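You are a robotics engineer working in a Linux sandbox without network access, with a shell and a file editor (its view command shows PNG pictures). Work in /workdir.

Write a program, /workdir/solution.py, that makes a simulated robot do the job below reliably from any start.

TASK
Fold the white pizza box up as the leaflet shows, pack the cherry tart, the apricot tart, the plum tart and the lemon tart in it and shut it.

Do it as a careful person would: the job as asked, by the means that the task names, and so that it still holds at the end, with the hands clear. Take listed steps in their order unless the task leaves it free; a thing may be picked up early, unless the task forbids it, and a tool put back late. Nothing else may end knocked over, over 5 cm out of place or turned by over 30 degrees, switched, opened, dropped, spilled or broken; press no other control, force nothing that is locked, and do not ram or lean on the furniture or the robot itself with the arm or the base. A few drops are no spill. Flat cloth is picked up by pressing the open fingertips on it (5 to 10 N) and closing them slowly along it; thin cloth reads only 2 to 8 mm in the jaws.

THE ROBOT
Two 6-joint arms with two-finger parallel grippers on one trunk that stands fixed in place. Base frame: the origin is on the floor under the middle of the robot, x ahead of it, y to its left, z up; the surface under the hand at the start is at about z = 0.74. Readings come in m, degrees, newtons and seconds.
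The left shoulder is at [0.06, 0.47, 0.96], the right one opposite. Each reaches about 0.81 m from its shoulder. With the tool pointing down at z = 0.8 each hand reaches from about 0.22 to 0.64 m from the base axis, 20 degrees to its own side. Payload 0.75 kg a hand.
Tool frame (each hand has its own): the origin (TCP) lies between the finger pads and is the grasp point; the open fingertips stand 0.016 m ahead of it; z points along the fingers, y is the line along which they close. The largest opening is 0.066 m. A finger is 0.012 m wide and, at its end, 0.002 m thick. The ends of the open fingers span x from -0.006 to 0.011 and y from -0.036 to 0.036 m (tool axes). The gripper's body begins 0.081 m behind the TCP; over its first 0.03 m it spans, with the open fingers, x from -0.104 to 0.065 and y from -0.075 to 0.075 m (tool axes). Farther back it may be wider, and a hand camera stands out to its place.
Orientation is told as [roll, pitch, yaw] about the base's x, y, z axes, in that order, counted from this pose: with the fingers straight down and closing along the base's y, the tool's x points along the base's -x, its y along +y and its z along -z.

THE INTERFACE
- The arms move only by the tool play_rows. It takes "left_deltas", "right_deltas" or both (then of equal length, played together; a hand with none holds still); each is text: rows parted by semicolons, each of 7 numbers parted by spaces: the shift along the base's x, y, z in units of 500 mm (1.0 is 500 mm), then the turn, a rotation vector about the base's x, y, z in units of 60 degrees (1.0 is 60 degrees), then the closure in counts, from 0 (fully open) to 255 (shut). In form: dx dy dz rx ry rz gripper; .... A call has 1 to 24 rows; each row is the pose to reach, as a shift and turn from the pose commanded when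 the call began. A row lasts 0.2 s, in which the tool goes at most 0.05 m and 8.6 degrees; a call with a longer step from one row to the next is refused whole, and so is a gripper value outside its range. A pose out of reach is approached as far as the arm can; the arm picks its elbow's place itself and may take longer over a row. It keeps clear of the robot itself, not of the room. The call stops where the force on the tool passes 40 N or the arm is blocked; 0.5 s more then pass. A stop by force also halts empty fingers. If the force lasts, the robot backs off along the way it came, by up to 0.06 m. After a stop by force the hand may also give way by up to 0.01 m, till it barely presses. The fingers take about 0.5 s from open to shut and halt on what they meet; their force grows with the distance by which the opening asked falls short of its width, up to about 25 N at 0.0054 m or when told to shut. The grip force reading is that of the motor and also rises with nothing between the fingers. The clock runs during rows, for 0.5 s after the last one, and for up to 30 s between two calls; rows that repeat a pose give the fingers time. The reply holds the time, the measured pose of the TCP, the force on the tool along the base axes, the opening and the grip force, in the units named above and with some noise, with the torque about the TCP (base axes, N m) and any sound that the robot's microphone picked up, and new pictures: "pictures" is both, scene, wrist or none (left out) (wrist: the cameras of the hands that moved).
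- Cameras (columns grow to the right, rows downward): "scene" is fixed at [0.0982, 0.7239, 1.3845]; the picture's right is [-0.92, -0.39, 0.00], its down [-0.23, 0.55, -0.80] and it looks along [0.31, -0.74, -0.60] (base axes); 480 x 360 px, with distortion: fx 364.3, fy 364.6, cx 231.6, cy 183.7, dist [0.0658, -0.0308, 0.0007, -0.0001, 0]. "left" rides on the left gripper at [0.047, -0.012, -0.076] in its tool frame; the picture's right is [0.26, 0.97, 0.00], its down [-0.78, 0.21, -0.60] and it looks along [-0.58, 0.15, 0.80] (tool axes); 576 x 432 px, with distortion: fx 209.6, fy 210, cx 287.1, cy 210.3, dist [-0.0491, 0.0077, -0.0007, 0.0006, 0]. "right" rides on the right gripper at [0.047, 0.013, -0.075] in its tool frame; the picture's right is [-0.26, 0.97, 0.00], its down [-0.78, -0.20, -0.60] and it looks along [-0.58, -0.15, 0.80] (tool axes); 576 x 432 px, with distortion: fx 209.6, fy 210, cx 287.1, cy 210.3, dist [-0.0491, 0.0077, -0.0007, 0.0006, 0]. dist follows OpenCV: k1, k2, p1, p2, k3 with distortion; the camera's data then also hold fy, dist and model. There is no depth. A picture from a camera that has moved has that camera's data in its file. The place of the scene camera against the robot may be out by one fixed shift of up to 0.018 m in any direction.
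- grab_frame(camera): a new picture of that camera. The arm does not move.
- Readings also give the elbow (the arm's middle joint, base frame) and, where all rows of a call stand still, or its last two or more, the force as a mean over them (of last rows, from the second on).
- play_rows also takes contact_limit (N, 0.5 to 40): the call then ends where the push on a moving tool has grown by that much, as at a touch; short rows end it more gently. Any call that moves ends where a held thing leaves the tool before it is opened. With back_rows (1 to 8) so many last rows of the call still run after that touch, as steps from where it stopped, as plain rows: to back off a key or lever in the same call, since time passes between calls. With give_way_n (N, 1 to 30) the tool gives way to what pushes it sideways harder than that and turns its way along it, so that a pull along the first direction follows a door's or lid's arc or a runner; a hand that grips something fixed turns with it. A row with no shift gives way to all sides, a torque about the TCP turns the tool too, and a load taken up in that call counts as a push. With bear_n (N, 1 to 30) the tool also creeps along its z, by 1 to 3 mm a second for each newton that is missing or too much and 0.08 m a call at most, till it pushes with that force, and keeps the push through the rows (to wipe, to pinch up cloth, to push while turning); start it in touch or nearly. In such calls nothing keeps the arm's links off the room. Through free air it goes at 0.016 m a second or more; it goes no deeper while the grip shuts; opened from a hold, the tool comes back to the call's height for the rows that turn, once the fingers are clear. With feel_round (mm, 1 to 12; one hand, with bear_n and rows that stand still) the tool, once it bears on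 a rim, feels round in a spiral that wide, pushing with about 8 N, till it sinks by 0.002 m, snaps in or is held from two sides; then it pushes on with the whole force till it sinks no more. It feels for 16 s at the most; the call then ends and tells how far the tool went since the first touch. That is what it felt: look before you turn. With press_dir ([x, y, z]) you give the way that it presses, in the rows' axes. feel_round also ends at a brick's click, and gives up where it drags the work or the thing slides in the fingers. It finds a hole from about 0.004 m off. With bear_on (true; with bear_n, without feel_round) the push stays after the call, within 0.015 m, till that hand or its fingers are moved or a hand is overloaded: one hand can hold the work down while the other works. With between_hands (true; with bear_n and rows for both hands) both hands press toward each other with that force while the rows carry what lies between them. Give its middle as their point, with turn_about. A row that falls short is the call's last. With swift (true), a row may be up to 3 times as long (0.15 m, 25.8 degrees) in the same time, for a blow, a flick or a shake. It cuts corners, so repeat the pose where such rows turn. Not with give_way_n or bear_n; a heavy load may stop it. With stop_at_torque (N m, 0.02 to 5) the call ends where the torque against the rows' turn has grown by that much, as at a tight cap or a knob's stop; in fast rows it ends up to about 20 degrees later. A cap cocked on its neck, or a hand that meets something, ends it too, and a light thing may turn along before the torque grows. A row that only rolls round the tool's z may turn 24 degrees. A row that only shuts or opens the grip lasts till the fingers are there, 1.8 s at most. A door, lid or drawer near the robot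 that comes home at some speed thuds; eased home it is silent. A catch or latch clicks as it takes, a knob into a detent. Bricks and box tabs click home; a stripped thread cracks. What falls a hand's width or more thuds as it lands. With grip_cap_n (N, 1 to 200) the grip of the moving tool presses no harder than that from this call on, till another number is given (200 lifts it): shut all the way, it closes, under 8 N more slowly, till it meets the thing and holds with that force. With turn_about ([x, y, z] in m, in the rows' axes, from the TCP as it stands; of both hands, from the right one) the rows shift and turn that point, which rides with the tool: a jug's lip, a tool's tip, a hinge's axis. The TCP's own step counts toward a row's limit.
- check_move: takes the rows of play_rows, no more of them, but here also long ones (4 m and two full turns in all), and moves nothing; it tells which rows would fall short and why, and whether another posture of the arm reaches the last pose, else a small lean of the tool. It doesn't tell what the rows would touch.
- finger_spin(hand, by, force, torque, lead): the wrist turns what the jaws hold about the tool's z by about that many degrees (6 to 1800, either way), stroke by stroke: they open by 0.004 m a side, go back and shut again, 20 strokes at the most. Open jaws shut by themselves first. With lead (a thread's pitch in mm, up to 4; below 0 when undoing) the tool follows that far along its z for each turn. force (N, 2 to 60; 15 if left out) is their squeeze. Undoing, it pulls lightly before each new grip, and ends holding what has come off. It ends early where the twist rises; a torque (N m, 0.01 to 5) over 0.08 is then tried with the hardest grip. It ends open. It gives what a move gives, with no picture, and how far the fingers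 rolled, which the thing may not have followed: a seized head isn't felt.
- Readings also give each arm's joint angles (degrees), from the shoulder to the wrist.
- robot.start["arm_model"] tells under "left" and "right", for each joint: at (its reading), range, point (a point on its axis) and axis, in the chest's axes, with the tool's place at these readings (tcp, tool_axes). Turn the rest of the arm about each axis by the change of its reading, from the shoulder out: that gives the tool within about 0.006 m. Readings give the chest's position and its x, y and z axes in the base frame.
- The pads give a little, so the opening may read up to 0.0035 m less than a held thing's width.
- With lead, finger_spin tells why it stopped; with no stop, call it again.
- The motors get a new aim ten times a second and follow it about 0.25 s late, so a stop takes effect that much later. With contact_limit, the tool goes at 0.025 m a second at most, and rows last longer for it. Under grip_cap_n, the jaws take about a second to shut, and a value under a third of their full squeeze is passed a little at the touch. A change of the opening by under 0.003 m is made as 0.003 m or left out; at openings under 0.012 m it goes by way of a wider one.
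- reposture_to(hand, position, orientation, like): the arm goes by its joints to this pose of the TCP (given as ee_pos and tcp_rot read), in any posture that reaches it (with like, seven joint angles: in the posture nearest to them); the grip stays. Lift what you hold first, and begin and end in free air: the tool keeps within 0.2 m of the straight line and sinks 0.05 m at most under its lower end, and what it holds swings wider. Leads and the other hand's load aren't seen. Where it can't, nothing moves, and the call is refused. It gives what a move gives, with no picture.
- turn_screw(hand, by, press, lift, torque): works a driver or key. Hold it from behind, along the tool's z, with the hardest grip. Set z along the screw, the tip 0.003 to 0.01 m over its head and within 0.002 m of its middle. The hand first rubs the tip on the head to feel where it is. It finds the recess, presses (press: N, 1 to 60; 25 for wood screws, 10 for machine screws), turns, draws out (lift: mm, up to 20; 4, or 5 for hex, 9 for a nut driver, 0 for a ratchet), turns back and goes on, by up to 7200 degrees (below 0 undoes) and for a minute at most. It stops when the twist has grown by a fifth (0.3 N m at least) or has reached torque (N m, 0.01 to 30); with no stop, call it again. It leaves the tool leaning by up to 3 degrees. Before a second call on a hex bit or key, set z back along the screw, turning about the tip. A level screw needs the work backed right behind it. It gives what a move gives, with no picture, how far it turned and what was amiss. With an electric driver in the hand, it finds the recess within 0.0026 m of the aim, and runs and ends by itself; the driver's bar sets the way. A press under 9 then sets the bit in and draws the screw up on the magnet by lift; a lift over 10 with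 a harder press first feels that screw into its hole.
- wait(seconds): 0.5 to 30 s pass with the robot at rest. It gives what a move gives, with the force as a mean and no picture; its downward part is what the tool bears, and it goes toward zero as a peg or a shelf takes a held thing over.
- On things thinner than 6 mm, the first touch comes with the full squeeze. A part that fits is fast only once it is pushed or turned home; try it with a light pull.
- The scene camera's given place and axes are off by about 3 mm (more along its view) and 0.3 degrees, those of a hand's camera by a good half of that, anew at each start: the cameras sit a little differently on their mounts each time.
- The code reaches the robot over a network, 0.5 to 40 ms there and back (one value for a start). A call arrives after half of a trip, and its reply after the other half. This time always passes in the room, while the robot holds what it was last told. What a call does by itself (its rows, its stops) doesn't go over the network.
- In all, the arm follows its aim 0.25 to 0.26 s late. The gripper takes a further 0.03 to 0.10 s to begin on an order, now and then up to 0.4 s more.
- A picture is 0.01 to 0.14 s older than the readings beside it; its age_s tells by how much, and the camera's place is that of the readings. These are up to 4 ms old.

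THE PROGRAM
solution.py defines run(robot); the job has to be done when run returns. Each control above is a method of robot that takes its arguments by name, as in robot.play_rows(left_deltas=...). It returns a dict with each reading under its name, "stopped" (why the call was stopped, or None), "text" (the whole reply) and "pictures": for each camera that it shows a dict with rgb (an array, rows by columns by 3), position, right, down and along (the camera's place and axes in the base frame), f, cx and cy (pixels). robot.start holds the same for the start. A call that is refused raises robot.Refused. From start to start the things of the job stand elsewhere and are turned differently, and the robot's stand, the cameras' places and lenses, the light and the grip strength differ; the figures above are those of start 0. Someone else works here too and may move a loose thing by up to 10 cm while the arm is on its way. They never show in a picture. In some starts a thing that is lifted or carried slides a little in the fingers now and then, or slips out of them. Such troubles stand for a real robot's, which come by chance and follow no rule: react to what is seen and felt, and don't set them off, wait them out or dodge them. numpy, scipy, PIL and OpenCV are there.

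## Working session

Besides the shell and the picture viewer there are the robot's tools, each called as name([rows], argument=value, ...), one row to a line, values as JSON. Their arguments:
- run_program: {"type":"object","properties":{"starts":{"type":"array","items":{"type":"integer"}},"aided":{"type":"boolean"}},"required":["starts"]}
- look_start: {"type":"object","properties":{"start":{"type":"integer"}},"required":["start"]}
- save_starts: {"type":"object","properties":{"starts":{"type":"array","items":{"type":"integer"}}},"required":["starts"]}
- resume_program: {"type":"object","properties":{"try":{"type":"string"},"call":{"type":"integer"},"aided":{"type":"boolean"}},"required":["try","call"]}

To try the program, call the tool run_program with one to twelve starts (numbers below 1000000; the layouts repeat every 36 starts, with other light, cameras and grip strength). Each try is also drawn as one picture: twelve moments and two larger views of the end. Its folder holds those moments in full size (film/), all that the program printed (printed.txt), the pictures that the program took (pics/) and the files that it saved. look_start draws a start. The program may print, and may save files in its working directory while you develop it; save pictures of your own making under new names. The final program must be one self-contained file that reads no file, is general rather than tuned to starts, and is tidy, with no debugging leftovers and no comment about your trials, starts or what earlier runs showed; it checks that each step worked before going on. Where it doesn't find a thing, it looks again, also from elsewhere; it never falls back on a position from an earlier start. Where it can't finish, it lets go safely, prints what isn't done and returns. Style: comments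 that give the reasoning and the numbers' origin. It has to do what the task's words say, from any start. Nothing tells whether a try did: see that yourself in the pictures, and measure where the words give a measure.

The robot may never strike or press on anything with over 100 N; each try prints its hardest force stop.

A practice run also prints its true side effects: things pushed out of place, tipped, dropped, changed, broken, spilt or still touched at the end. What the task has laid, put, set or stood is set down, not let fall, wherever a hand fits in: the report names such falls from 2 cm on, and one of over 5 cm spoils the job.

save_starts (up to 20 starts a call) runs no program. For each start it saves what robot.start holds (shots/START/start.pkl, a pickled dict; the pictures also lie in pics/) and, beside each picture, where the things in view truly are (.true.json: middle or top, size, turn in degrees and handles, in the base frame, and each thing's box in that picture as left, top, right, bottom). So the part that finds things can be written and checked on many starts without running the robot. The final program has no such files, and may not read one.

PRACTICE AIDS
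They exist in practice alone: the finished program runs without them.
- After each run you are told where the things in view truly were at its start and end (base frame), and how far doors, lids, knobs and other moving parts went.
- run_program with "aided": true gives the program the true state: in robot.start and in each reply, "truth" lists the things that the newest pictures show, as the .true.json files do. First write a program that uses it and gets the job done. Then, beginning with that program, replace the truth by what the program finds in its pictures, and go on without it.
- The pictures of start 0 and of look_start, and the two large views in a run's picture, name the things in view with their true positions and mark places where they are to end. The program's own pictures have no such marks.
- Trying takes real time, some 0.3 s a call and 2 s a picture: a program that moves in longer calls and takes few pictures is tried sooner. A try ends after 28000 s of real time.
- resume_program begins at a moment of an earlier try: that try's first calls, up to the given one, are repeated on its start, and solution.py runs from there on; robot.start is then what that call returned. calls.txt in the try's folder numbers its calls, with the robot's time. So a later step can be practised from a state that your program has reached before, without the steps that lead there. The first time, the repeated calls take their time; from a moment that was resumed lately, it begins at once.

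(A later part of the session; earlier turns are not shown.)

```bash
cd /workdir && cat src/a_arm.py src/b_box.py
```

```text
import numpy as np
import cv2
from scipy.ndimage import gaussian_filter1d, map_coordinates
from scipy.spatial.transform import Rotation

MM = 0.001
DEG = np.pi / 180
UP = np.array([0.0, 0.0, 1.0])
HANDS = ("left", "right")
TABLE = 0.74                            # height of the work surface
DOWNWARD = np.diag([-1.0, 1.0, -1.0])   # tool axes at roll = pitch = yaw = 0
JOINTS = [0, 1, 3, 4, 5, 6]             # the third of the seven readings is a dummy


def unit(v):
    return np.asarray(v, float) / np.linalg.norm(v)


def skew(v):
    return np.array([[0, -v[2], v[1]], [v[2], 0, -v[0]], [-v[1], v[0], 0]])


def turn(v):
    """Rotation matrix of a rotation vector."""
    angle = np.sqrt(v[0] ** 2 + v[1] ** 2 + v[2] ** 2)
    k = skew(v) / max(angle, 1e-12)
    return np.eye(3) + np.sin(angle) * k + (1 - np.cos(angle)) * k @ k


def turn_of(R):
    return Rotation.from_matrix(R).as_rotvec()


def tool_axes(reading):
    return Rotation.from_euler("xyz", reading, degrees=True).as_matrix() @ DOWNWARD


class Chain:
    """Kinematics of one arm; joint angles are in radians."""

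    def __init__(self, model, chest):
        self.axis = [unit(model["axis"][j]) for j in JOINTS]
        self.point = [np.add(model["point"][j], chest) for j in JOINTS]
        self.zero = np.radians(model["at"])[JOINTS]
        self.limits = np.radians(model["range"])[JOINTS]
        self.tcp = np.add(model["tcp"], chest)
        self.tool = Rotation.from_matrix(np.transpose(model["tool_axes"])).as_matrix()

    def forward(self, q):
        """TCP, tool axes, and each joint's axis and place."""
        R, t, axes, points = np.eye(3), np.zeros(3), [], []
        for axis, point, angle in zip(self.axis, self.point, q - self.zero):
            axes.append(R @ axis)
            points.append(R @ point + t)
            R = R @ turn(axis * angle)
            t = points[-1] - R @ point
        return R @ self.tcp + t, R @ self.tool, np.array(axes), np.array(points)

    def inverse(self, p, R, q):
        """Joint angles near q for a pose, and by how much they miss it (m)."""
        q = np.array(q, float)
        for _ in range(40):
            p1, R1, axes, points = self.forward(q)
            error = np.r_[p - p1, 0.2 * turn_of(R @ R1.T)]
            if np.abs(error).max() < 2e-6:
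                break
            J = np.vstack([np.cross(axes, p1 - points).T, 0.2 * axes.T])
            step = np.linalg.solve(J.T @ J + 1e-6 * np.eye(6), J.T @ error)
            q = np.clip(q + step / max(1.0, np.abs(step).max() / 0.3), *self.limits.T)
        return q, np.linalg.norm(error)


TIP = np.array([4.5, 0.0, 16.0]) * MM   # middle of the fingertips in the tool frame
FULL_WIDTH = 0.066
SOFTNESS = np.array([0.3, 0.27, 0.16, 0.7, 0.5, 1.0]) * DEG     # of the joints, per N m; measured

# What is learnt about each arm from the pictures, with the spread expected beforehand:
# joint zero errors, shift and turn of its foot, shift and turn of its camera on the hand,
# and flex of the joints under the hand's weight (per metre of lever).
ZERO, FOOT_SHIFT, FOOT_TURN = slice(0, 6), slice(6, 9), slice(9, 12)
EYE_SHIFT, EYE_TURN, FLEX = slice(12, 15), slice(15, 18), slice(18, 24)
ARM_SPREAD = np.r_[np.array([1, 1, 1, 2.5, 2, 3.5]) * DEG, [5 * MM] * 3, [0.5 * DEG] * 3,
                   [1.8 * MM] * 3, [0.2 * DEG] * 3, np.array([0.01, 2, 2, 8, 5, 0.01]) * DEG]


def levers(p, R, axes, points):
    """Lever of the hand's weight (0.12 m behind the TCP) about each joint."""
    return np.einsum("ij,ij->i", np.cross(p - 0.12 * R[:, 2] - points, -UP), axes)


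class Arm:
    """One arm: its readings, and the map between them and the true pose of the hand."""

    def __init__(self, name, start, errors):
        self.name = name
        self.chain = Chain(start["arm_model"][name], start["chest position"])
        self.errors = errors            # view into the estimator's state
        self.read(start)
        self.goal = self.q.copy()       # joint angles last aimed at
        self.sent = self.chain.forward(self.q)[:2]      # pose last commanded
        self.way = np.zeros(6)          # direction in which each joint last turned
        self.trim = np.zeros((2, 6))    # learnt extra lead per direction and joint
        self.opening = self.width       # opening last asked for
        self.push = np.zeros(3)         # force last asked of the fingertips

    def read(self, reply):
        self.reading = np.array(reply[self.name + "_ee_pos"]), tool_axes(reply[self.name + "_tcp_rot"])
        near = np.radians(reply[self.name + "_joint angles"])[JOINTS]
        self.q = self.chain.inverse(*self.reading, near)[0]
        self.width = reply[self.name + "_width"]

    def true_pose(self, q, slack=0.0):
        """Like Chain.forward, with the learnt errors applied."""
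        e, foot = self.errors, self.chain.point[0]
        p, R, axes, points = self.chain.forward(q + e[ZERO] + slack + e[FLEX] * levers(*self.chain.forward(q)))
        T = turn(e[FOOT_TURN])
        shift = foot + e[FOOT_SHIFT]
        return T @ (p - foot) + shift, T @ R, axes @ T.T, (points - foot) @ T.T + shift

    def tip_pose(self, q=None):
        p, R = self.true_pose(self.q if q is None else q)[:2]
        return p + R @ TIP, R

    def joints_for(self, tip, R, near):
        """Readings at which the fingertips truly are at this pose, and the miss (m)."""
        e, foot = self.errors, self.chain.point[0]
        T = turn(e[FOOT_TURN]).T
        q, miss = self.chain.inverse(T @ (tip - R @ TIP - foot - e[FOOT_SHIFT]) + foot, T @ R, near + e[ZERO])
        return q - e[ZERO] - e[FLEX] * levers(*self.chain.forward(q - e[ZERO])), miss

    def lead(self, q, way):
        """How far the command must lie beyond q for the joints to arrive at q.

        A soft joint sags under the hand's weight and trails by its friction, which at the
        shoulder grows with the load. The figures are measured, in degrees.
        """
        lever = levers(*self.chain.forward(q))
        sag = np.array([0, 3.05, 1.1, 6, 2, 0]) * lever
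        friction = np.array([0.18, 0.5 + 1.4 * abs(lever[1]), 0.45, 0.2, 0.2, 0.2])
        trim = self.trim.mean(0) + way * (self.trim[1] - self.trim[0]) / 2
        return (way * friction - sag) * DEG + trim

    def give(self, q, push):
        """How far the joints give way when the fingertips push with this force."""
        p, R, axes, points = self.chain.forward(q)
        return SOFTNESS * (np.cross(axes, p + R @ TIP - points) @ push)


# ---------------------------------------------------------------------------------------------
# The box. Its frame lies in the middle of the floor, half way through the card, with y toward
# the lid. All figures are millimetres measured on the flat blank; "+" and "-" name the two
# halves along x.

CARD = 2.8 * MM
SIDES = (-1, 1)


def strip(half, y0, y1):
    return [(-half, y0), (half, y0), (half, y1), (-half, y1)]


def make_panels():
    """name -> (parent, point on the hinge, hinge axis, convex outline)."""
    panels = {
        "floor": (None, (0, 0), (1, 0), strip(91.5, -96.6, 96.6)),
        "front": ("floor", (0, -96.6), (-1, 0), strip(91.5, -144.6, -96.6)),
        "top": ("front", (0, -144.6), (-1, 0), strip(88.5, -151.4, -144.6)),
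        "inner": ("top", (0, -151.4), (-1, 0), [(-87, -199), (87, -199), (88.4, -151.4), (-88.4, -151.4)]),
        "back": ("floor", (0, 96.6), (1, 0), strip(91.5, 96.6, 144.6)),
        "lid": ("back", (0, 144.6), (1, 0), strip(86.9, 144.6, 327.4)),
        "flap": ("lid", (0, 327.4), (1, 0), [(-82, 327.4), (82, 327.4), (72, 367), (-72, 367)]),
    }
    for s in SIDES:
        def mirrored(points):
            return [(s * x, y) for x, y in points][::s]
        side = named("side", s)
        panels[side] = ("floor", (s * 91.5, 0), (0, -s), mirrored(
            [(91.5, -93.2), (139.5, -93.2), (139.5, 93.2), (91.5, 93.2)]))
        panels[named("front ear", s)] = (side, (0, -93.2), (-1, 0), mirrored(
            [(94, -154), (129.5, -154), (137.8, -132), (137.8, -93.2), (94, -93.2)]))
        panels[named("back ear", s)] = (side, (0, 93.2), (1, 0), mirrored(
            [(94, 93.2), (138, 93.2), (138, 127), (128.6, 147.2), (94, 147.2)]))
        panels[named("wing", s)] = ("lid", (s * 86.9, 0), (0, -s), mirrored(
            [(86.9, 149), (99, 153), (112, 166.5), (127, 193.5), (127, 304.3), (86.9, 321)]))
    return {name: (parent, np.r_[point, 0] * MM, np.r_[axis, 0.0], np.array(outline) * MM)
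            for name, (parent, point, axis, outline) in panels.items()}


def named(part, s):
    return part + ("+" if s > 0 else "-")


PANELS = make_panels()
NAMES = list(PANELS)


def lineage(name):
    return [] if name == "floor" else lineage(PANELS[name][0]) + [name]


def panel_frames(R, origin, angles):
    """name -> (R, t) that carries a point of the flat blank to its place; angles by NAMES."""
    frames = {"floor": (R, origin)}
    for name, angle in zip(NAMES[1:], angles[1:]):
        parent, point, axis, _ = PANELS[name]
        Rp, tp = frames[parent]
        Rc = Rp @ turn(axis * angle)
        frames[name] = Rc, tp + Rp @ point - Rc @ point
    return frames


def outline_edges(outline):
    """Start, direction, outward normal and length of each edge of an anticlockwise outline."""
    step = np.roll(outline, -1, 0) - outline
    length = np.linalg.norm(step, axis=1)
    along = step / length[:, None]
    return outline, along, along[:, ::-1] * [1, -1], length


EDGES = {name: outline_edges(PANELS[name][3]) for name in NAMES}


def on_hinge(name, point):
    _, origin, axis, _ = PANELS[name]
    return name != "floor" and abs(np.cross(axis, np.r_[point, 0] - origin)[2]) < 0.1 * MM


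def make_marks():
    """Points along the lines that show in a picture: (panel, point, outward normal, kind)."""
    marks = []
    for k, name in enumerate(NAMES[1:], 1):
        children = [c for c in NAMES if PANELS[c][0] == name]
        for start, along, out, length in zip(*EDGES[name]):
            middle = start + along * length / 2
            if length < 15 * MM or any(on_hinge(c, middle) for c in children):
                continue
            kind = HINGE if on_hinge(name, middle) else CUT
            for t in np.linspace(4 * MM, length - 4 * MM, max(2, int(length / (5.5 * MM)))):
                point = start + along * t
                if name == "inner" and out[1] < -0.9:       # two tabs stand out by 3 mm
                    if min(abs(abs(point[0]) - x * MM) for x in (33.5, 67.5)) < 3 * MM:
                        continue
                    point = point + out * 3 * MM * (33.5 * MM < abs(point[0]) < 67.5 * MM)
                marks.append((k, *point, 0, *out, 0, kind))
    for x in np.arange(38, 66, 4.5):                        # the two slots in the floor
        marks += [(0, s * x * MM, -89.8 * MM, 0, 0, 1, 0, SLOT) for s in SIDES]
    marks = np.array(marks)
    return marks[:, 0].astype(int), marks[:, 1:4], marks[:, 4:7], marks[:, 7].astype(int)


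CUT, HINGE, SLOT = range(3)
MARK_PANEL, MARK_POINT, MARK_OUT, MARK_KIND = make_marks()
MOVED_BY = np.array([[hinge in lineage(name) for hinge in NAMES] for name in NAMES])


def first_hit(frames, eye, points):
    """Panel that the ray from eye through each point meets first (-1: none), and how far off."""
    rays = points - eye
    rays = rays / np.linalg.norm(rays, axis=1)[:, None]
    which, reach = np.full(len(rays), -1), np.full(len(rays), np.inf)
    for k, name in enumerate(NAMES):
        R, t = frames[name]
        origin, local = R.T @ (eye - t), rays @ R
        far = -origin[2] / np.where(np.abs(local[:, 2]) < 1e-6, 1e-6, local[:, 2])
        start, _, out, _ = EDGES[name]
        outside = ((origin[:2] + far[:, None] * local[:, :2]) @ out.T - (start * out).sum(1)).max(1)
        hit = (far > 0) & (far < reach) & (outside < 0)
        which[hit], reach[hit] = k, far[hit]
    return which, reach
```

```bash
cd /workdir && cat src/c_see.py
```

```text
# ---------------------------------------------------------------------------------------------
# Seeing. One Kalman filter holds the errors of both arms and of the scene camera, the place of
# the box and the angle of each fold. Every picture corrects it by the card's edges.

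def block(xs, ys, zs):
    return np.array([(x, y, z) for x in xs for y in ys for z in zs]) * MM


def finger_corners(width, s):
    """Corners of a finger in the tool frame: a wedge that thickens toward its root."""
    w = width / 2 / MM
    levels = [((-0.5, 9.5), (0, 2.5), 16), ((-12, 25), (2, 21), -36), ((-17, 32), (3, 25), -49), ((-19, 27), (4, 26), -68)]
    return np.vstack([block(xs, [s * (w + y) for y in ys], [z]) for xs, ys, z in levels])


def arm_solids(arm):
    """Corner points of convex solids that cover an arm: fingers first."""
    p, R, _, points = arm.true_pose(arm.q)
    hand = [finger_corners(arm.width, s) for s in SIDES] + [
        block((-35, 35), (-70, 70), (-70, -125)), block((-110, 65), (-25, 25), (-75, -135)),
        block((-35, 35), (-35, 35), (-125, -225))]
    cube = block((-45, 45), (-45, 45), (-45, 45))
    links = [np.vstack([points[a] + cube, points[b] + cube]) for a, b in ((0, 1), (1, 2), (2, 4))]
    return [solid @ R.T + p for solid in hand] + links


class View:
    """One picture with its lens; the camera's pose comes from the filter."""

    def __init__(self, name, picture, arm=None):
        self.name, self.picture, self.arm = name, picture, arm
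        self.rgb = picture["rgb"]
        self.shade = np.log(cv2.GaussianBlur(self.rgb.mean(2).astype(np.float32), (0, 0), 0.7) + 12)
        self.focal = np.array([picture["f"], picture.get("fy", picture["f"])])
        self.centre = np.array([picture["cx"], picture["cy"]])
        self.dist = np.array(picture.get("dist", np.zeros(5)), float)
        axes = Rotation.from_matrix(np.column_stack([picture[k] for k in ("right", "down", "along")])).as_matrix()
        self.told = np.array(picture["position"], float), axes
        self.eye, self.axes = self.told
        self.slack = np.zeros(6)        # play in the joints, for this picture alone
        if arm:
            self.q, (p, R) = arm.q.copy(), arm.reading
            self.mount = R.T @ (self.eye - p), R.T @ axes

    def project(self, points):
        """Pixels of points, and whether each lies before the camera and in the picture."""
        local = (points - self.eye) @ self.axes
        xy = local[:, :2] / np.maximum(local[:, 2:], 0.004)
        r2 = (xy ** 2).sum(1, keepdims=True)
        k1, k2, p1, p2, k3 = self.dist
        r = np.minimum(r2, 3.5 if self.arm else 1.0)    # the lens model holds only so far out
        cross = 2 * xy[:, :1] * xy[:, 1:]
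        tangential = (r2 == r) * (cross * [p1, p2] + (r + 2 * xy ** 2) * [p2, p1])
        pixels = (xy * (1 + r * (k1 + r * (k2 + r * k3))) + tangential) * self.focal + self.centre
        inside = (pixels > 3).all(1) & (pixels < np.array(self.shade.shape[::-1]) - 4).all(1)
        return pixels, inside & (local[:, 2] > 0.02)

    def rays(self, pixels):
        K = np.array([[self.focal[0], 0, self.centre[0]], [0, self.focal[1], self.centre[1]], [0, 0, 1]])
        xy = cv2.undistortPointsIter(np.array(pixels, float).reshape(-1, 1, 2), K, self.dist,
                                     None, None, (cv2.TERM_CRITERIA_COUNT, 20, 0)).reshape(-1, 2)
        return np.column_stack([xy, np.ones(len(xy))]) @ self.axes.T

    def on_level(self, pixels, z):
        rays = self.rays(pixels)
        return self.eye + rays * ((z - self.eye[2]) / np.minimum(rays[:, 2], -1e-3))[:, None]

    def hide(self, solids):
        """Mark the pixels behind these solids as unusable."""
        mask = np.zeros(self.shade.shape, np.uint8)
        for corners in solids:
            depth = (corners - self.eye) @ self.axes[:, 2] - 0.005
            a, b = np.nonzero((depth[:, None] > 0) & (depth[None] <= 0))
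            cuts = corners[a] + (corners[b] - corners[a]) * (depth[a] / (depth[a] - depth[b]))[:, None]
            front = np.vstack([corners[depth > 0], cuts])
            if len(front) > 2:
                # straight edges bend in the lens, so points between the corners count too
                between = np.vstack([(front[:, None] * t + front[None] * (1 - t)).reshape(-1, 3) for t in (0.25, 0.5)])
                pixels = np.clip(self.project(between)[0], -20000, 20000)
                cv2.fillConvexPoly(mask, cv2.convexHull(pixels.astype(np.int32)), 1)
        if self.arm:
            mask[int(0.8 * len(mask)):] = 1             # the finger rail
        self.hidden = cv2.dilate(mask, np.ones((11, 11) if self.arm else (5, 5), np.uint8))

    def across(self, points, along):
        """Pixels, image normals, and pixels per metre across lines through these points."""
        pixels, seen = self.project(points)
        slopes = np.stack([(self.project(points + 1e-4 * e)[0] - pixels) / 1e-4 for e in np.eye(3)], 2)
        tangent = np.einsum("nij,nj->ni", slopes, along)
        normal = tangent[:, ::-1] * [1, -1] / (np.linalg.norm(tangent, axis=1)[:, None] + 1e-9)
        return pixels, seen, normal, np.einsum("ni,nij->nj", normal, slopes), np.linalg.norm(tangent, axis=1)

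    def profiles(self, pixels, normal, half):
        """Brightness (log) across lines in half-pixel steps, and where it may be used."""
        steps = np.arange(-half, half + 0.1, 0.5)
        rows, cols = (pixels[:, i:i + 1] + normal[:, i:i + 1] * steps for i in (1, 0))
        shade = sum(map_coordinates(self.shade, [rows + d * normal[:, :1], cols - d * normal[:, 1:]],
                                    order=1, mode="nearest") for d in (-2, 0, 2)) / 3
        return steps, shade, map_coordinates(self.hidden, [rows, cols], order=0, cval=1) == 0


def peak(steps, score, strength):
    """Place of each row's highest score, refined on the parabola through its strength."""
    k = np.clip(score.argmax(1), 1, len(steps) - 2)
    a, b, c = (strength[np.arange(len(k)), k + d] for d in (-1, 0, 1))
    bend = np.minimum(a - 2 * b + c, -1e-9)
    found = (score[np.arange(len(k)), k] > 0) & (b >= a) & (b >= c)
    return steps[k] + np.clip(0.25 * (a - c) / bend, -0.25, 0.25), b, found


ARM_STATE = {"left": slice(0, 24), "right": slice(24, 48)}
SCENE, PLACE, TILT, FOLDS = slice(48, 54), slice(54, 57), slice(57, 60), slice(60, 60 + len(NAMES))
SIZE = FOLDS.stop
YAW = TILT.start + 2


class World:
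    def __init__(self, start):
        self.x = np.zeros(SIZE)
        self.x[PLACE.start + 2] = TABLE + CARD / 2
        self.P = np.diag(np.r_[ARM_SPREAD, ARM_SPREAD, [10 * MM] * 3, [0.3 * DEG] * 3, 0.02, 0.02, 0.3 * MM,
                               0.05 * DEG, 0.05 * DEG, 3 * DEG, [0.2 * DEG] * len(NAMES)] ** 2)
        self.arms = {hand: Arm(hand, start, self.x[ARM_STATE[hand]]) for hand in HANDS}

    # ---- the box as now believed

    def box_axes(self):
        return turn(np.r_[self.x[TILT][:2], 0]) @ turn(UP * self.x[YAW])

    def at(self, x, y, z=0.0):
        """Base-frame point for millimetres in the box's frame, z counted from the table."""
        return np.r_[self.x[PLACE][:2], TABLE] + self.towards(x, y, z) * MM

    def towards(self, x, y, z=0.0):
        return turn(UP * self.x[YAW]) @ np.array([x, y, z], float)

    def local(self, point):
        return turn(UP * self.x[YAW]).T @ (point - self.at(0, 0)) / MM

    def angle(self, name):
        return self.x[FOLDS][NAMES.index(name)] / DEG

    def doubt(self, name):
        k = FOLDS.start + NAMES.index(name)
        return np.sqrt(self.P[k, k]) / DEG

    def frames(self, **angles):
        folds = self.x[FOLDS].copy()
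        for name, angle in angles.items():
            folds[NAMES.index(name)] = angle * DEG
        return panel_frames(self.box_axes(), self.x[PLACE], folds)

    def reset(self, k, value, spread):
        self.x[k] = value
        self.P[k, :] = self.P[:, k] = 0
        self.P[k, k] = spread ** 2

    def expect(self, name, angle, spread):
        self.reset(FOLDS.start + NAMES.index(name), angle * DEG, spread * DEG)

    def loosen(self, shift, yaw, fold=0.0):
        """Allow for the box having slid (mm, degrees) and for its raised folds having crept."""
        for k, spread in ((PLACE.start, shift * MM), (PLACE.start + 1, shift * MM), (YAW, yaw * DEG)):
            self.P[k, k] += spread ** 2
        for k in range(FOLDS.start, SIZE):
            self.P[k, k] += (fold * DEG) ** 2 * (abs(self.x[k]) > 3 * DEG)

    # ---- cameras

    def view(self, name, picture):
        view = View(name, picture, self.arms.get(name))
        self.aim(view)
        solids = {hand: arm_solids(arm) for hand, arm in self.arms.items()}
        view.hide([s for hand in HANDS for s in (solids[hand][:2] + solids[hand][5:7] if hand == name else solids[hand])])
        return view

    def aim(self, view):
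        """Set the view's true pose; return how its shift and turn follow the state and the slack."""
        by_state, by_slack = np.zeros((6, SIZE)), np.zeros((6, 6))
        if view.arm is None:
            view.eye, view.axes = view.told[0] + self.x[SCENE][:3], turn(self.x[SCENE][3:]) @ view.told[1]
            by_state[:, SCENE] = np.eye(6)
            return by_state, by_slack
        arm, e = view.arm, view.arm.errors
        p, R, axes, points = arm.true_pose(view.q, view.slack)
        view.eye, view.axes = p + R @ (view.mount[0] + e[EYE_SHIFT]), R @ turn(e[EYE_TURN]) @ view.mount[1]
        by_slack = np.vstack([np.cross(axes, view.eye - points).T, axes.T])
        J = by_state[:, ARM_STATE[arm.name]]
        J[:, ZERO], J[:, FLEX] = by_slack, by_slack * levers(p, R, axes, points)
        J[:3, FOOT_SHIFT], J[:3, EYE_SHIFT], J[3:, EYE_TURN] = np.eye(3), R, R
        J[:, FOOT_TURN] = np.vstack([-skew(view.eye - points[0]), np.eye(3)])
        return by_state, by_slack

    # ---- measuring

    def marks_in(self, view, frames, chosen=slice(None)):
        """The marks that this view should show, and what each should look like."""
        panel, kind = MARK_PANEL[chosen], MARK_KIND[chosen]
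        Rs, ts = (np.array([frames[name][i] for name in NAMES]) for i in (0, 1))
        R = Rs[panel]
        points = np.einsum("nij,nj->ni", R, MARK_POINT[chosen]) + ts[panel]
        out, face = np.einsum("nij,nj->ni", R, MARK_OUT[chosen]), R[:, :, 2]
        _, seen, normal, slope, stretch = view.across(points, np.cross(face, out))
        scale = np.linalg.norm(slope, axis=1) + 1e-9
        facing = (slope * out).sum(1) / scale
        normal, slope = (v * np.where(facing < 0, -1, 1)[:, None] for v in (normal, slope))
        distance = np.linalg.norm(points - view.eye, axis=1)
        seen &= (np.abs(facing) > 0.08) & (first_hit(frames, view.eye, points)[1] > distance - 4 * MM)
        # the outline of thick card is the edge of whichever face lies farther out in the picture
        rim = points + face * (np.sign((slope * face).sum(1)) * CARD / 2)[:, None]
        beyond = slope / scale[:, None] ** 2
        behind = first_hit(frames, view.eye, rim + 1.5 * beyond)[0]
        clear = (behind < 0) & (first_hit(frames, view.eye, rim + 5 * beyond)[0] < 0)
        level = (behind >= 0) & (np.abs((Rs[behind, :, 2] * face).sum(1)) > 0.97)
        line = (kind == SLOT) | (kind == HINGE) & level
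        step = (behind >= 0) & ~level & ~line
        nearer = points + face * (np.sign(((view.eye - points) * face).sum(1)) * CARD / 2)[:, None]
        points = np.where((line | step & (kind == HINGE))[:, None], nearer, rim)
        pixels = view.project(points)[0]
        # marks that crowd in the picture repeat one another
        weight = np.minimum(1.0, stretch * 5.5 * MM / 7)
        keep = seen & (clear & ~line | line | step)
        marks = dict(panel=panel, kind=kind, points=points, pixels=pixels, normal=normal, slope=slope,
                     clear=clear & ~line, line=line, weight=weight)
        return {key: value[keep] for key, value in marks.items()}

    def strengths(self, view, marks, half):
        """How much each place across the marks looks as it should; 1 is the least that counts."""
        steps, shade, usable = view.profiles(marks["pixels"], marks["normal"], half + 4)
        fall = -2 * gaussian_filter1d(shade, 1.5, axis=1, order=1)
        dip = gaussian_filter1d(shade - shade.mean(1, keepdims=True), 5, axis=1, order=2, truncate=5) * 25
        slot, clear, line = (m[:, None] for m in (marks["kind"] == SLOT, marks["clear"], marks["line"]))
        # card is over twice as bright as the table; folds and creases differ by a few per cent
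        strength = np.where(clear, fall / 0.06, np.where(line, dip / np.where(slot, 0.05, 0.008), np.abs(fall) / 0.012))
        strength[~clear & ~slot & (np.abs(gaussian_filter1d(np.abs(fall), 4, axis=1)) > 0.07)] = 0
        return steps[8:-8], strength[:, 8:-8] * usable[:, 8:-8], usable[:, 8:-8]

    def jacobian(self, view, frames, marks):
        """Change of each mark's place across its line with the state and the view's slack."""
        points, slope = marks["points"], marks["slope"]
        by_state, by_slack = self.aim(view)
        by_camera = -np.hstack([slope, np.cross(points - view.eye, slope)])
        H = by_camera @ by_state
        H[:, PLACE], H[:, TILT] = slope, np.cross(points - self.x[PLACE], slope)
        for k, name in enumerate(NAMES[1:], 1):
            (R, t), (_, point, axis, _) = frames[name], PANELS[name]
            H[:, FOLDS.start + k] = MOVED_BY[marks["panel"], k] * (np.cross(points - R @ point - t, slope) @ (R @ axis))
        return H, by_camera @ by_slack

    def update(self, views, play=0.3):
        """Fit the state to the views; play is the joints' expected slack in degrees.

        Returns the share of the card's outline against the table that was found in place.
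        """
        n = SIZE + 6 * len(views)
        prior = np.zeros((n, n))
        prior[:SIZE, :SIZE], prior[SIZE:, SIZE:] = self.P, np.eye(n - SIZE) * (play * DEG) ** 2
        start, inverse = np.r_[self.x, np.zeros(n - SIZE)], np.linalg.inv(prior)
        state, settled = start.copy(), 0
        # the search band starts as wide as the doubt and narrows to the sharpness of an edge
        for narrow in (1, 0.8, 0.6, 0.45, 0.3, 0.2, 0.12, 0.06, 0, 0):
            frames, information, pull, tally = self.frames(), inverse.copy(), inverse @ (start - state), np.zeros(2)
            for i, view in enumerate(views):
                self.aim(view)
                marks = self.marks_in(view, frames)
                if not len(marks["panel"]):
                    continue
                H = np.zeros((len(marks["panel"]), n))
                H[:, :SIZE], H[:, SIZE + 6 * i:SIZE + 6 * i + 6] = self.jacobian(view, frames, marks)
                band = 1.2 + narrow * np.minimum(np.sqrt(((H @ prior) * H).sum(1)), 16)
                steps, strength, usable = self.strengths(view, marks, np.ceil(2.5 * band.max()))
                near = np.exp(-0.5 * (steps / (1.5 * band[:, None])) ** 2) * (np.abs(steps) < 2.5 * band[:, None])
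                offset, found, ok = peak(steps, np.sqrt(np.maximum(strength, 0)) * (strength > 1) * near, strength)
                sure = marks["clear"] | (marks["kind"] == SLOT)
                ok &= sure | (band < 4)                 # faint lines are mistaken from afar
                noise = np.where(sure, 1.0, 2.5) * np.maximum(1, band / 2)
                weight = ok * marks["weight"] / noise ** 2 / (1 + (offset / band) ** 2) ** 2
                information += (H * weight[:, None]).T @ H
                pull += H.T @ (weight * offset)
                counted = marks["clear"] * usable[:, len(steps) // 2] * marks["weight"]
                tally += (counted * ok * (np.abs(offset) < 1.5)).sum(), counted.sum()
            state += np.linalg.solve(information, pull)
            self.x[:] = state[:SIZE]
            for i, view in enumerate(views):
                view.slack = state[SIZE + 6 * i:SIZE + 6 * i + 6].copy()
        self.P = np.linalg.inv(information)[:SIZE, :SIZE]
        for view in views:
            self.aim(view)
        return tally[0] / max(tally[1], 10)
```

```bash
cd /workdir && cat src/d_move.py src/d_work.py
```

```text
# ---------------------------------------------------------------------------------------------
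# Moving. Paths are laid out for the true fingertips, turned into joint angles, and sent with
# the lead that the soft joints need.

class Halted(Exception):
    """A call ended early: by force, by a blocked arm or by a row out of reach."""


def frame(z, y):
    """Tool axes with z as given and y as near to the given one as can be."""
    z = unit(z)
    y = unit(y - z * np.dot(y, z))
    return np.column_stack([np.cross(y, z), y, z])


def counts(opening):
    """Closure for an opening; measured to be linear within a millimetre."""
    return int(np.clip(round(255 * (1 - opening / FULL_WIDTH)), 0, 255))


def between(a, b, t):
    return a[0] + (b[0] - a[0]) * t, turn(turn_of(b[1] @ a[1].T) * t) @ a[1]


def steps_apart(a, b, stride, swing):
    return max(np.linalg.norm(b[0] - a[0]) / stride, np.linalg.norm(turn_of(b[1] @ a[1].T)) / swing)


class Rig:
    def __init__(self, robot):
        self.robot = robot
        self.world = World(robot.start)
        self.arms = self.world.arms

    def take(self, reply):
        for arm in self.arms.values():
            arm.read(reply)
        return reply

    def jump(self, hand, q):
        """Go by the joints through free air; afterwards the commanded pose is known exactly."""
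        arm = self.arms[hand]
        way = np.clip((q - arm.q) / (0.3 * DEG), -1, 1)
        p, R = arm.chain.forward(q + arm.lead(q, way))[:2]
        angles = Rotation.from_matrix(R @ DOWNWARD).as_euler("xyz", degrees=True)
        self.take(self.robot.reposture_to(hand=hand, position=p.tolist(), orientation=angles.tolist(),
                                          like=np.degrees(np.insert(q, 2, 0)).tolist()))
        arm.goal, arm.way, arm.sent = q, way, (p, R)

    def play(self, tracks, glide=1.0, **options):
        """tracks: hand -> one (joint angles, opening) a row; the shorter track waits at its end.

        Each joint is led by its friction (times glide) while it turns. The lead is taken back
        at the end, so that a hand at rest presses with just what its lag is worth.
        """
        length = max(map(len, tracks.values()))
        rows = {hand: [] for hand in tracks}
        for hand in tracks:
            self.arms[hand].way = np.zeros(6)
        goals = {hand: self.arms[hand].goal for hand in tracks}
        for i in range(length + 2):
            targets = {}
            for hand, track in tracks.items():
                arm = self.arms[hand]
                before = arm.goal + arm.give(arm.goal, arm.push)
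                arm.goal, arm.opening, arm.push = track[min(i, len(track) - 1)]
                q = arm.goal + arm.give(arm.goal, arm.push)
                moving = np.abs(arm.goal - goals[hand]) > 0.05 * DEG
                arm.way = np.clip(arm.way + np.where(moving, arm.goal - goals[hand], q - before) / (0.1 * DEG), -1, 1)
                goals[hand] = arm.goal
                last = rows[hand][-1][0] if rows[hand] else arm.sent
                targets[hand] = last, arm.chain.forward(q + arm.lead(q, arm.way * glide * (i <= len(track))))[:2]
            parts = int(max(steps_apart(a, b, 0.048, 8.3 * DEG) for a, b in targets.values())) + 1
            for hand, (a, b) in targets.items():
                rows[hand] += [(between(a, b, k / parts), counts(self.arms[hand].opening)) for k in range(1, parts + 1)]
        length = max(map(len, rows.values()))
        for first in range(0, length, 24):
            texts = {}
            for hand in rows:
                arm, chunk = self.arms[hand], rows[hand][first:first + 24]
                texts[hand + "_deltas"] = "; ".join(
                    " ".join(f"{v:.6f}" for v in np.r_[(p - arm.sent[0]) / 0.5, turn_of(R @ arm.sent[1].T) / (60 * DEG)])
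                    + f" {closure}" for (p, R), closure in chunk)
                arm.sent = chunk[-1][0]
            reply = self.take(self.robot.play_rows(**texts, **options))
            if reply["stopped"] or "out of reach" in reply["text"]:
                raise Halted(reply["stopped"] or "out of reach")
        return reply

    def track(self, hand, path, stride):
        """Rows along straight lines through the poses (tip, axes[, opening]) of a path."""
        arm = self.arms[hand]
        q, opening, push, rows = arm.goal, arm.opening, arm.push, []
        last = arm.tip_pose(q)
        for pose in path:
            opening = pose[2] if len(pose) > 2 else opening
            change = (pose[3] if len(pose) > 3 else 0) - push
            parts = int(max(steps_apart(last, pose, stride, min(6 * DEG, stride * 12)), np.linalg.norm(change) / 6)) + 1
            for k in range(1, parts + 1):
                q, miss = arm.joints_for(*between(last, pose, k / parts), q)
                if miss > 1 * MM:
                    raise Halted("a pose is out of reach")
                rows.append((q, opening, push + change * k / parts))
            last, push = pose, push + change
        return rows

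    def move(self, stride=0.03, left=None, right=None, **options):
        paths = {"left": left, "right": right}
        return self.play({hand: self.track(hand, path, stride) for hand, path in paths.items() if path}, **options)

    def learn(self, hand):
        """In free air: take what the joints fell short by into their lead."""
        arm = self.arms[hand]
        short = np.clip(arm.goal - arm.q, -0.6 * DEG, 0.6 * DEG)
        arm.trim += 0.7 * short * np.array([1 - arm.way, 1 + arm.way]) / 2
        arm.goal = arm.q.copy()

    def look(self, *cameras, play=0.3):
        views = [self.world.view(name, self.robot.grab_frame(camera=name)["pictures"][name]) for name in cameras]
        return self.world.update(views, play), views


# ---------------------------------------------------------------------------------------------
# Folding.

class Failed(Exception):
    """A step did not have the effect that it should."""


class Crease:
    """Poses of a hand that works across a crease, with one finger inside it and one outside."""

    def __init__(self, rig, hand, place, out, flip):
        self.rig, self.hand, self.arm = rig, hand, rig.arms[hand]
        self.place, self.out, self.flip = place, out, flip     # box frame; flip: sign of tool y along out
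        self.level = CARD / MM

    def pose(self, tilt, width, ask=None, press=0.0, inset=1.5, rise=0.0):
        """Inner fingertip inset (mm) from the crease; a positive tilt leans the hand over the box."""
        world = self.rig.world
        out = world.towards(*self.out)
        across = out * np.cos(tilt * DEG) + UP * np.sin(tilt * DEG)
        R = frame(out * np.sin(tilt * DEG) - UP * np.cos(tilt * DEG), across * self.flip)
        inner = world.at(*self.place, self.level + rise) - out * inset * MM
        return inner + across * width / 2 * MM, R, (width if ask is None else ask) * MM, -UP * press

    def inner_tip(self):
        """Inset and height (mm) of the inner fingertip as read."""
        tip, R = self.arm.tip_pose()
        x, y, z = self.rig.world.local(tip - R[:, 1] * self.flip * self.arm.width / 2)
        return -np.dot(np.subtract((x, y), self.place), self.out), z

    def move(self, *path, stride=0.006, **options):
        return self.rig.move(stride, **{self.hand: path}, **options)

    @property
    def width(self):
        return self.arm.width / MM
```

```bash
cd /workdir && cat src/z_dbg.py src/x_common.py src/e21.py
```

```text
# ======== development only ========
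import sys, pickle, time, traceback, os
np.set_printoptions(precision=1, suppress=True, linewidth=220)
class Proxy:
    def __init__(s, robot):
        s._r = robot; s.start = robot.start; s.Refused = robot.Refused; s.log = []; s.tag = ''; s.truth = {}; s.rig = None
        s.seen(robot.start)
    def seen(s, rep):
        s.fresh = set()
        for t in rep.get('truth') or []:
            s.truth[t['name']] = t; s.fresh.add(t['name'])
    def __getattr__(s, name):
        def call(**kw):
            try: rep = getattr(s._r, name)(**kw)
            except Exception as e:
                s.log.append({'name': name, 'args': kw, 'rep': {}, 'refused': str(e), 'tag': s.tag}); print('REFUSED', name, str(e)[:300]); raise
            s.log.append({'name': name, 'args': kw, 'rep': rep, 'tag': s.tag})
            if s.rig: s.log[-1]['state'] = dict(x=s.rig.world.x.copy(), arms={h: dict(goal=a.goal.copy(), way=a.way.copy(), trim=a.trim.copy(), sent=a.sent) for h, a in s.rig.arms.items()})
            if rep.get('pictures'): s.seen(rep)
            if rep.get('stopped'): print(len(s.log), 'STOPPED', rep['stopped'])
            for line in rep.get('text', '').split('\n'):
                if 'sound' in line.lower() or 'heard' in line.lower() or 'reach' in line or 'short' in line: print(len(s.log), 'TEXT', line[:300])
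            return rep
        return call
TRUE = {'front': 'front wall', 'top': 'wall top', 'inner': 'inner wall', 'back': 'back wall', 'lid': 'lid', 'flap': 'lid flap'}
for _s, _n in (('+', 'right'), ('-', 'left')):
    TRUE.update({'side' + _s: _n + ' side', 'front ear' + _s: _n + ' front ear', 'back ear' + _s: _n + ' back ear', 'wing' + _s: _n + ' lid wing'})
def true_angles(P):
    return {n: P.truth['white pizza box ' + t].get('now') for n, t in TRUE.items() if 'white pizza box ' + t in P.truth}
def true_text(P):
    b = P.truth.get('white pizza box')
    if not b: return ''
    return 'box(%.1f %.1f %.1f y%.1f t%.1f) ' % (*np.array(b['centre']) * 1e3, b['yaw'], b.get('tilt', 0)) + ' '.join(
        '%s%s=%.1f' % ('' if 'white pizza box ' + TRUE[n] in P.fresh else '?', n.replace('front ear', 'fe').replace('back ear', 'be'), a) for n, a in true_angles(P).items() if abs(a) >= 0.25)
def show(rig, hand, tag=''):
    a, W = rig.arms[hand], rig.world
    rep = next(e['rep'] for e in rig.robot.log[::-1] if hand + '_wrist_force' in e['rep'])
    print(len(rig.robot.log), tag, hand[0], 'tip', W.local(a.tip_pose()[0]), 'lag', W.local(a.tip_pose()[0]) - W.local(a.tip_pose(a.goal)[0]), 'F', np.array(rep[hand + '_wrist_force']), 'w%.1f' % (a.width * 1e3), 'q', np.round(a.q / DEG))
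def adopt_truth(rig, pose=False):
    P, W = rig.robot, rig.world
    for n, a in true_angles(P).items():
        if 'white pizza box ' + TRUE[n] in P.fresh: W.expect(n, a, 1.0)
    if pose:
        b = P.truth['white pizza box']; W.x[PLACE][:2] = b['centre'][:2]; W.x[YAW] = b['yaw'] * DEG
def checkpoint(rig, name):
    rig.robot.checks[name] = dict(call=len(rig.robot.log), x=rig.world.x.copy(), P=rig.world.P.copy(), start={k: v for k, v in rig.robot.start.items() if k != 'pictures'},
        arms={h: {k: np.copy(getattr(a, k)) if k != 'sent' else a.sent for k in ('goal', 'sent', 'way', 'trim', 'opening', 'push')} for h, a in rig.arms.items()})
    print('CHECKPOINT', name, len(rig.robot.log))
def restore(P, path, name):
    c = pickle.load(open(path + '/checks.pkl', 'rb'))[name]; now = P.start
    P.start = c['start']; rig = P.rig = Rig(P); rig.world.x[:] = c['x']; rig.world.P = c['P']
    for h, a in rig.arms.items():
        for k, v in c['arms'][h].items(): setattr(a, k, float(v) if k == 'opening' else v)
    rig.take(now if 'left_ee_pos' in now else P.wait(seconds=0.5))
    return rig
def run(robot):
    sys.stdout = open('out.txt', 'w', buffering=1)
    P = Proxy(robot); P.checks = {}
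    try: experiment(P)
    except Exception: print(traceback.format_exc())
    finally:
        pickle.dump({'start': robot.start, 'log': P.log}, open('log.pkl', 'wb')); pickle.dump(P.checks, open('checks.pkl', 'wb'))

def lean(W, dx, dy, yaxis):
    """tool axes: z leaning toward box x by dx deg and y by dy deg"""
    return frame(W.towards(np.tan(dx * DEG), np.tan(dy * DEG), -1), W.towards(*yaxis))
def jumpto(rig, hand, tip, R):
    a = rig.arms[hand]; q, miss = a.joints_for(tip, R, a.q); assert miss < 1e-3, miss
    rig.jump(hand, q)
def finger(point, R, s, w):
    return point - R[:, 1] * s * w / 2, R, w
def calibrate(rig):
    W, P = rig.world, rig.robot
    adopt_truth(rig, True)
    print('q0', W.update([W.view(n, P.start['pictures'][n]) for n in ('scene', 'left', 'right')]))
    jumpto(rig, 'left', W.at(-20, 300, 200), lean(W, 0, -20, (1, 0, 0)))
    jumpto(rig, 'right', W.at(-20, -220, 200), lean(W, 0, 20, (-1, 0, 0)))
    print(rig.look('scene', 'left', 'right')[0])
    rig.move(left=[(W.at(-20, 200, 100), lean(W, 0, -35, (1, 0, 0)))], right=[(W.at(-40, -150, 100), lean(W, 10, 20, (-1, 0, 0)))])
    for h in HANDS: show(rig, h); rig.learn(h)
    print(rig.look('left', 'right')[0])
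def snap(rig, tag, *cams):
    rig.robot.tag = tag
    for c in cams or ('scene',): rig.robot.grab_frame(camera=c)
    print(len(rig.robot.log), tag, true_text(rig.robot))
def panel_pose(W, name, x, y, zdir, ysign, **angles):
    """tip at flat-blank point (x,y) of a panel, tool z along flat direction zdir, closing along the panel normal"""
    R, t = W.frames(**angles)[name]
    return R @ np.array([x, y, 0]) * MM + t, frame(R @ np.r_[zdir, 0], R[:, 2] * ysign)
def force(rig, hand):
    rep = next(e['rep'] for e in rig.robot.log[::-1] if hand + '_wrist_force' in e['rep']); return np.array(rep[hand + '_wrist_force'])
def tips(rig, hand):
    a = rig.arms[hand]; p, R = a.tip_pose(); return [rig.world.local(p + s * R[:, 1] * a.width / 2) for s in SIDES]
OFFSET = np.array([-1.6, 7.5]) * MM
def sync(rig, *cams, tag='sync'):
    """aided stand-in for observing: truth as the prior, then the filter"""
    P, W = rig.robot, rig.world
    pics = {c: P.grab_frame(camera=c)['pictures'][c] for c in cams}
    b = P.truth['white pizza box']; W.x[PLACE][:2] = np.array(b['centre'][:2]) + OFFSET; W.x[YAW] = b['yaw'] * DEG
    for n, a in true_angles(P).items(): W.expect(n, a, 0.5)
    W.loosen(2, 0.8)
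    q = W.update([W.view(c, pics[c]) for c in cams])
    print(len(P.log), tag, 'q%.2f' % q, 'off', (W.x[PLACE][:2] - b['centre'][:2]) / MM, 'yaw%.1f' % (W.x[YAW] / DEG), true_text(P))
def crep(c, tag, pic=True):
    P = c.rig.robot
    print(tag, 'inset %.1f z %.1f' % c.inner_tip(), 'w%.1f' % c.width, 'g', P.log[-1]['rep'].get(c.hand + '_finger_force'), force(c.rig, c.hand), end=' | ')
    if pic: snap(c.rig, tag, c.hand)
    else: print()
def first_bite(c, L):
    t = -np.degrees(2.4 / L)
    c.move(c.pose(t, L + 2, L + 12, inset=3.5, rise=8), c.pose(t, L + 2, L + 12, inset=3.5), c.pose(t, L + 2, L + 12, 6, 3.5), stride=.004)
    c.level = c.inner_tip()[1]
    c.move(c.pose(t, L + 2, L + 7, 6, 3.5), *[c.pose(t, L + 2, L + 2, 6, 3.5)] * 2)
    d = c.inner_tip()[0]
    c.move(c.pose(t, L + 2, L + 2, 22, d))
    c.move(*[c.pose(t, L + 2, 0, 22, d)] * 5, grip_cap_n=12); crep(c, 'pinch', False)
    for tilt, cap, N in ((13, 12, 21), (22, 16, 20), (28, 19, 17), (52, 19, 16)):
        c.move(c.pose(tilt, c.width, 0, N, c.inner_tip()[0]), stride=.005, grip_cap_n=cap); crep(c, f'a{tilt}', tilt > 50)
        if c.width < L - 10: raise Failed('slipped')
def rebite(c, L, rest, cap):
    d = c.inner_tip()[0]
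    c.move(c.pose(rest, c.width, 0, 14, d), stride=.008)
    w = L * np.cos(rest * DEG) + 2
    c.move(c.pose(rest, L + 4, L + 4, 12, d), c.pose(0, L + 4, L + 4, 12, d), c.pose(0, w + 3, w + 3, 20, d), stride=.008, grip_cap_n=cap); crep(c, 'open')
    return d, w
def second_bite(c, L):
    d, w = rebite(c, L, 23, 14)
    c.move(*[c.pose(0, w, 0, 20, d)] * 4); crep(c, 'pinch', False)
    c.move(c.pose(8, c.width, 0, 16, d), c.pose(52, c.width, 0, 14, d), grip_cap_n=17); crep(c, 'b52')
def deep_grip(c, L):
    d, w = rebite(c, L, 35, 20)
    c.move(*[c.pose(0, v, v - 3, 18, d) for v in np.linspace(w, 3, 10)], *[c.pose(0, 2, 0, 18, d)] * 2); crep(c, 'deep')
    return d
def wall_pose(c, theta, r, tilt, ask, press=0.0):
    """middle of the fingertips on a wall at angle theta, r from the hinge"""
    return c.pose(tilt, 0, ask, press, -r * np.cos(theta * DEG), r * np.sin(theta * DEG) - 1.4)
def overbend(c, d, L, r=24, last=56):
    c.move(c.pose(48, 2, 0, 12, d + 1), stride=.01, grip_cap_n=200); crep(c, 't48')
    c.move(c.pose(-5, 2, 0, 12, d), c.pose(-5, 14, 24, 0, d + 4, 3), wall_pose(c, 72, r, -8, 24), stride=.01); crep(c, 'released')
    c.move(*[wall_pose(c, 74, r, -8, 0)] * 3); crep(c, 'shallow')
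    c.move(*[wall_pose(c, 85 + t, r, t, 0, 8) for t in range(0, 50, 8)], stride=.01); crep(c, 's48')
    for t in range(52, last + 1, 4):
        c.move(wall_pose(c, 85 + t, r, t, 0, 8)); crep(c, f's{t}')
    c.move(*[wall_pose(c, 85 + t, r, t, 0, 8) for t in (45, 30, 15, 0)], wall_pose(c, 78, r, -7, 0, 0), stride=.012)
    c.move(*[wall_pose(c, 78, r, -7, 24)] * 2, wall_pose(c, 82, 75, -7, 24), stride=.015); crep(c, 'done')
def ylean(W, deg): return lean(W, 0, deg, (0, 1, 0))
def hold(rig, hand, x, y, deg, N=18, z0=5.5):
    W = rig.world; R = ylean(W, deg)
    rig.move(.03, **{hand: [(W.at(x, y, 75), R, 0), (W.at(x, y, 15), R, 0)]}); rig.learn(hand)
    rig.move(.005, **{hand: [(W.at(x, y, z0), R, 0, -UP * 6)]})
    p = rig.arms[hand].tip_pose()[0]
    rig.move(.005, **{hand: [(p, R, 0, -UP * N)]}); show(rig, hand, 'hold')
def unhold(rig, hand, z=75):
    a = rig.arms[hand]; p, R = a.tip_pose()
    rig.move(.02, **{hand: [(p, R), (p + UP * z * MM, R)]})
def ear_path(W, end, s, r, angles, R, z=25):
    e = -1 if end == 'front' else 1
    return [(W.at(s * (95.7 - r * np.sin(t * DEG)), e * (93.2 + r * np.cos(t * DEG)), z), R, 0) for t in angles]
def sweep(rig, hand, end, s, deg, last=135):
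    W = rig.world; R = ylean(W, deg); r = 43 if end == 'front' else 38
    p0 = ear_path(W, end, s, r + 4, [-32], R)[0]
    rig.move(.03, **{hand: [(p0[0] + UP * .06, R, 0), p0]})
    rig.move(.012, **{hand: ear_path(W, end, s, r, np.linspace(-15, last, 11), R)}); show(rig, hand, 'swept'); snap(rig, 'swept', hand)
    back = ear_path(W, end, s, r, np.linspace(last, 55, 5), R)
    rig.move(.02, **{hand: back + [(back[-1][0] + UP * .06, R, 0)]}); snap(rig, 'rest', hand)
def drag(rig, goal, yaw, spots, N=8):
    W = rig.world
    Rs = {h: ylean(W, spots[h][2]) for h in HANDS}
    rig.move(.03, **{h: [(W.at(*spots[h][:2], 75), Rs[h], 0), (W.at(*spots[h][:2], 15), Rs[h], 0)] for h in HANDS})
    rig.move(.005, **{h: [(W.at(*spots[h][:2], 5.5), Rs[h], 0, -UP * N)] for h in HANDS})
    centre, dyaw = W.at(0, 0), yaw * DEG - W.x[YAW]; paths = {}
    for h in HANDS:
        p = rig.arms[h].tip_pose()[0]
        pts = [centre + t * (np.r_[goal, TABLE] - centre) + turn(UP * dyaw * t) @ (p - centre) for t in np.linspace(0, 1, 5)]
        paths[h] = [(b, Rs[h], 0, -UP * N + .45 * N * unit(b - a)) for a, b in zip(pts, pts[1:])]
    rig.move(.008, **paths)
    for h in HANDS: show(rig, h, 'dragged')
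    rig.move(.02, **{h: [(rig.arms[h].tip_pose()[0], Rs[h]), (rig.arms[h].tip_pose()[0] + UP * .075, Rs[h])] for h in HANDS})
def front_pose(W, y, z, tilt, w, ask=None, push=(0, 0), x=0):
    """outer (lower) fingertip at y inward of the front hinge, z over the table; tilt>0 leans over the box"""
    t = tilt * DEG; inward = W.towards(0, 1); across = inward * np.cos(t) - UP * np.sin(t)
    R = frame(-inward * np.sin(t) - UP * np.cos(t), across)
    return W.at(x, -96.6 + y, z + ZOFF) + across * w / 2 * MM, R, (w if ask is None else ask) * MM, W.towards(0, push[0], -push[1])
ZOFF = 2.6
def experiment(P):
    rig = restore(P, '/workdir/runs/039_start8', 'lifted'); W = rig.world
    hp, hR = rig.arms['left'].tip_pose(rig.arms['left'].goal)
    def go(tag, path, stride=.008):
        held = [(hp, hR, 0, -UP * 20 - .5 * (p[3] - UP * p[3][2])) for p in path[-1:]]
        if np.any(path[-1][3]):
            tracks = {'right': rig.track('right', path, stride)}; a = rig.arms['left']
            tracks['left'] = [(a.goal, 0, -UP * 20 - .5 * push * [1, 1, 0]) for _, _, push in tracks['right']]
            rig.play(tracks)
        else: rig.move(stride, right=path)
        print(tag, tips(rig, 'right'), force(rig, 'right'), force(rig, 'left'), P.log[-1]['rep']['right_finger_force']); snap(rig, tag, 'left', 'right')
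    go('out', [front_pose(W, -100, 110, -20, 66), front_pose(W, -110, 44, -62, 66)], .02); rig.learn('right')
    go('under', [front_pose(W, -62, 19, -62, 66), front_pose(W, -38, 14, -62, 66)])
    def arc(b):
        t = b * DEG; F = min(.3 * (b - 26), 4 + .115 * b)
        return front_pose(W, -40 * np.cos(t) - 1.4 * np.sin(t), 1.4 + 40 * np.sin(t) - 1.4 * np.cos(t), -62, 66, None, (F * np.sin(t), -F * np.cos(t)))
    go('arc', [arc(b) for b in range(30, 91, 6)])
    def roll(u): return front_pose(W, -1.4, 41.4, -62 * (1 - u), 52 - 7.5 * u, None, (13 - 8 * u, 10 * u))
    go('over', [roll(0)] * 3 + [roll(u) for u in (.1, .2, .3, .4, .5)])
    go('roll', [roll(u) for u in (.6, .7, .8, .9, 1)])
    checkpoint(rig, 'rolled')
    def down(g):
        u = (g - 18) / 72; g *= DEG; tt = (np.pi / 2 + g) / 2; tilt = 5 * min(1, 3 * u)
        y, z = 6.8 * np.sin(tt) + 40 * np.cos(g) + 1.4 * np.sin(g), 49.4 + 6.8 * np.cos(tt) - 40 * np.sin(g) + 1.4 * np.cos(g)
        return front_pose(W, -1.4, z + (y + 1.4) * np.sin(tilt * DEG), tilt, y + 1.4, y + 1.4 - 2 * u, (5 - 5 * u, 10))
    go('d45', [down(g) for g in (27, 36, 45)], .005)
    go('d70', [down(g) for g in (53, 61, 70)], .005)
    go('d90', [down(g) for g in (77, 84, 90)], .005)
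    p = down(90); go('pinch', [(p[0], p[1], 0, p[3])] * 4)
    checkpoint(rig, 'pinched')
    go('open', [(p[0], p[1], .02, p[3] * 0)] * 3)
```

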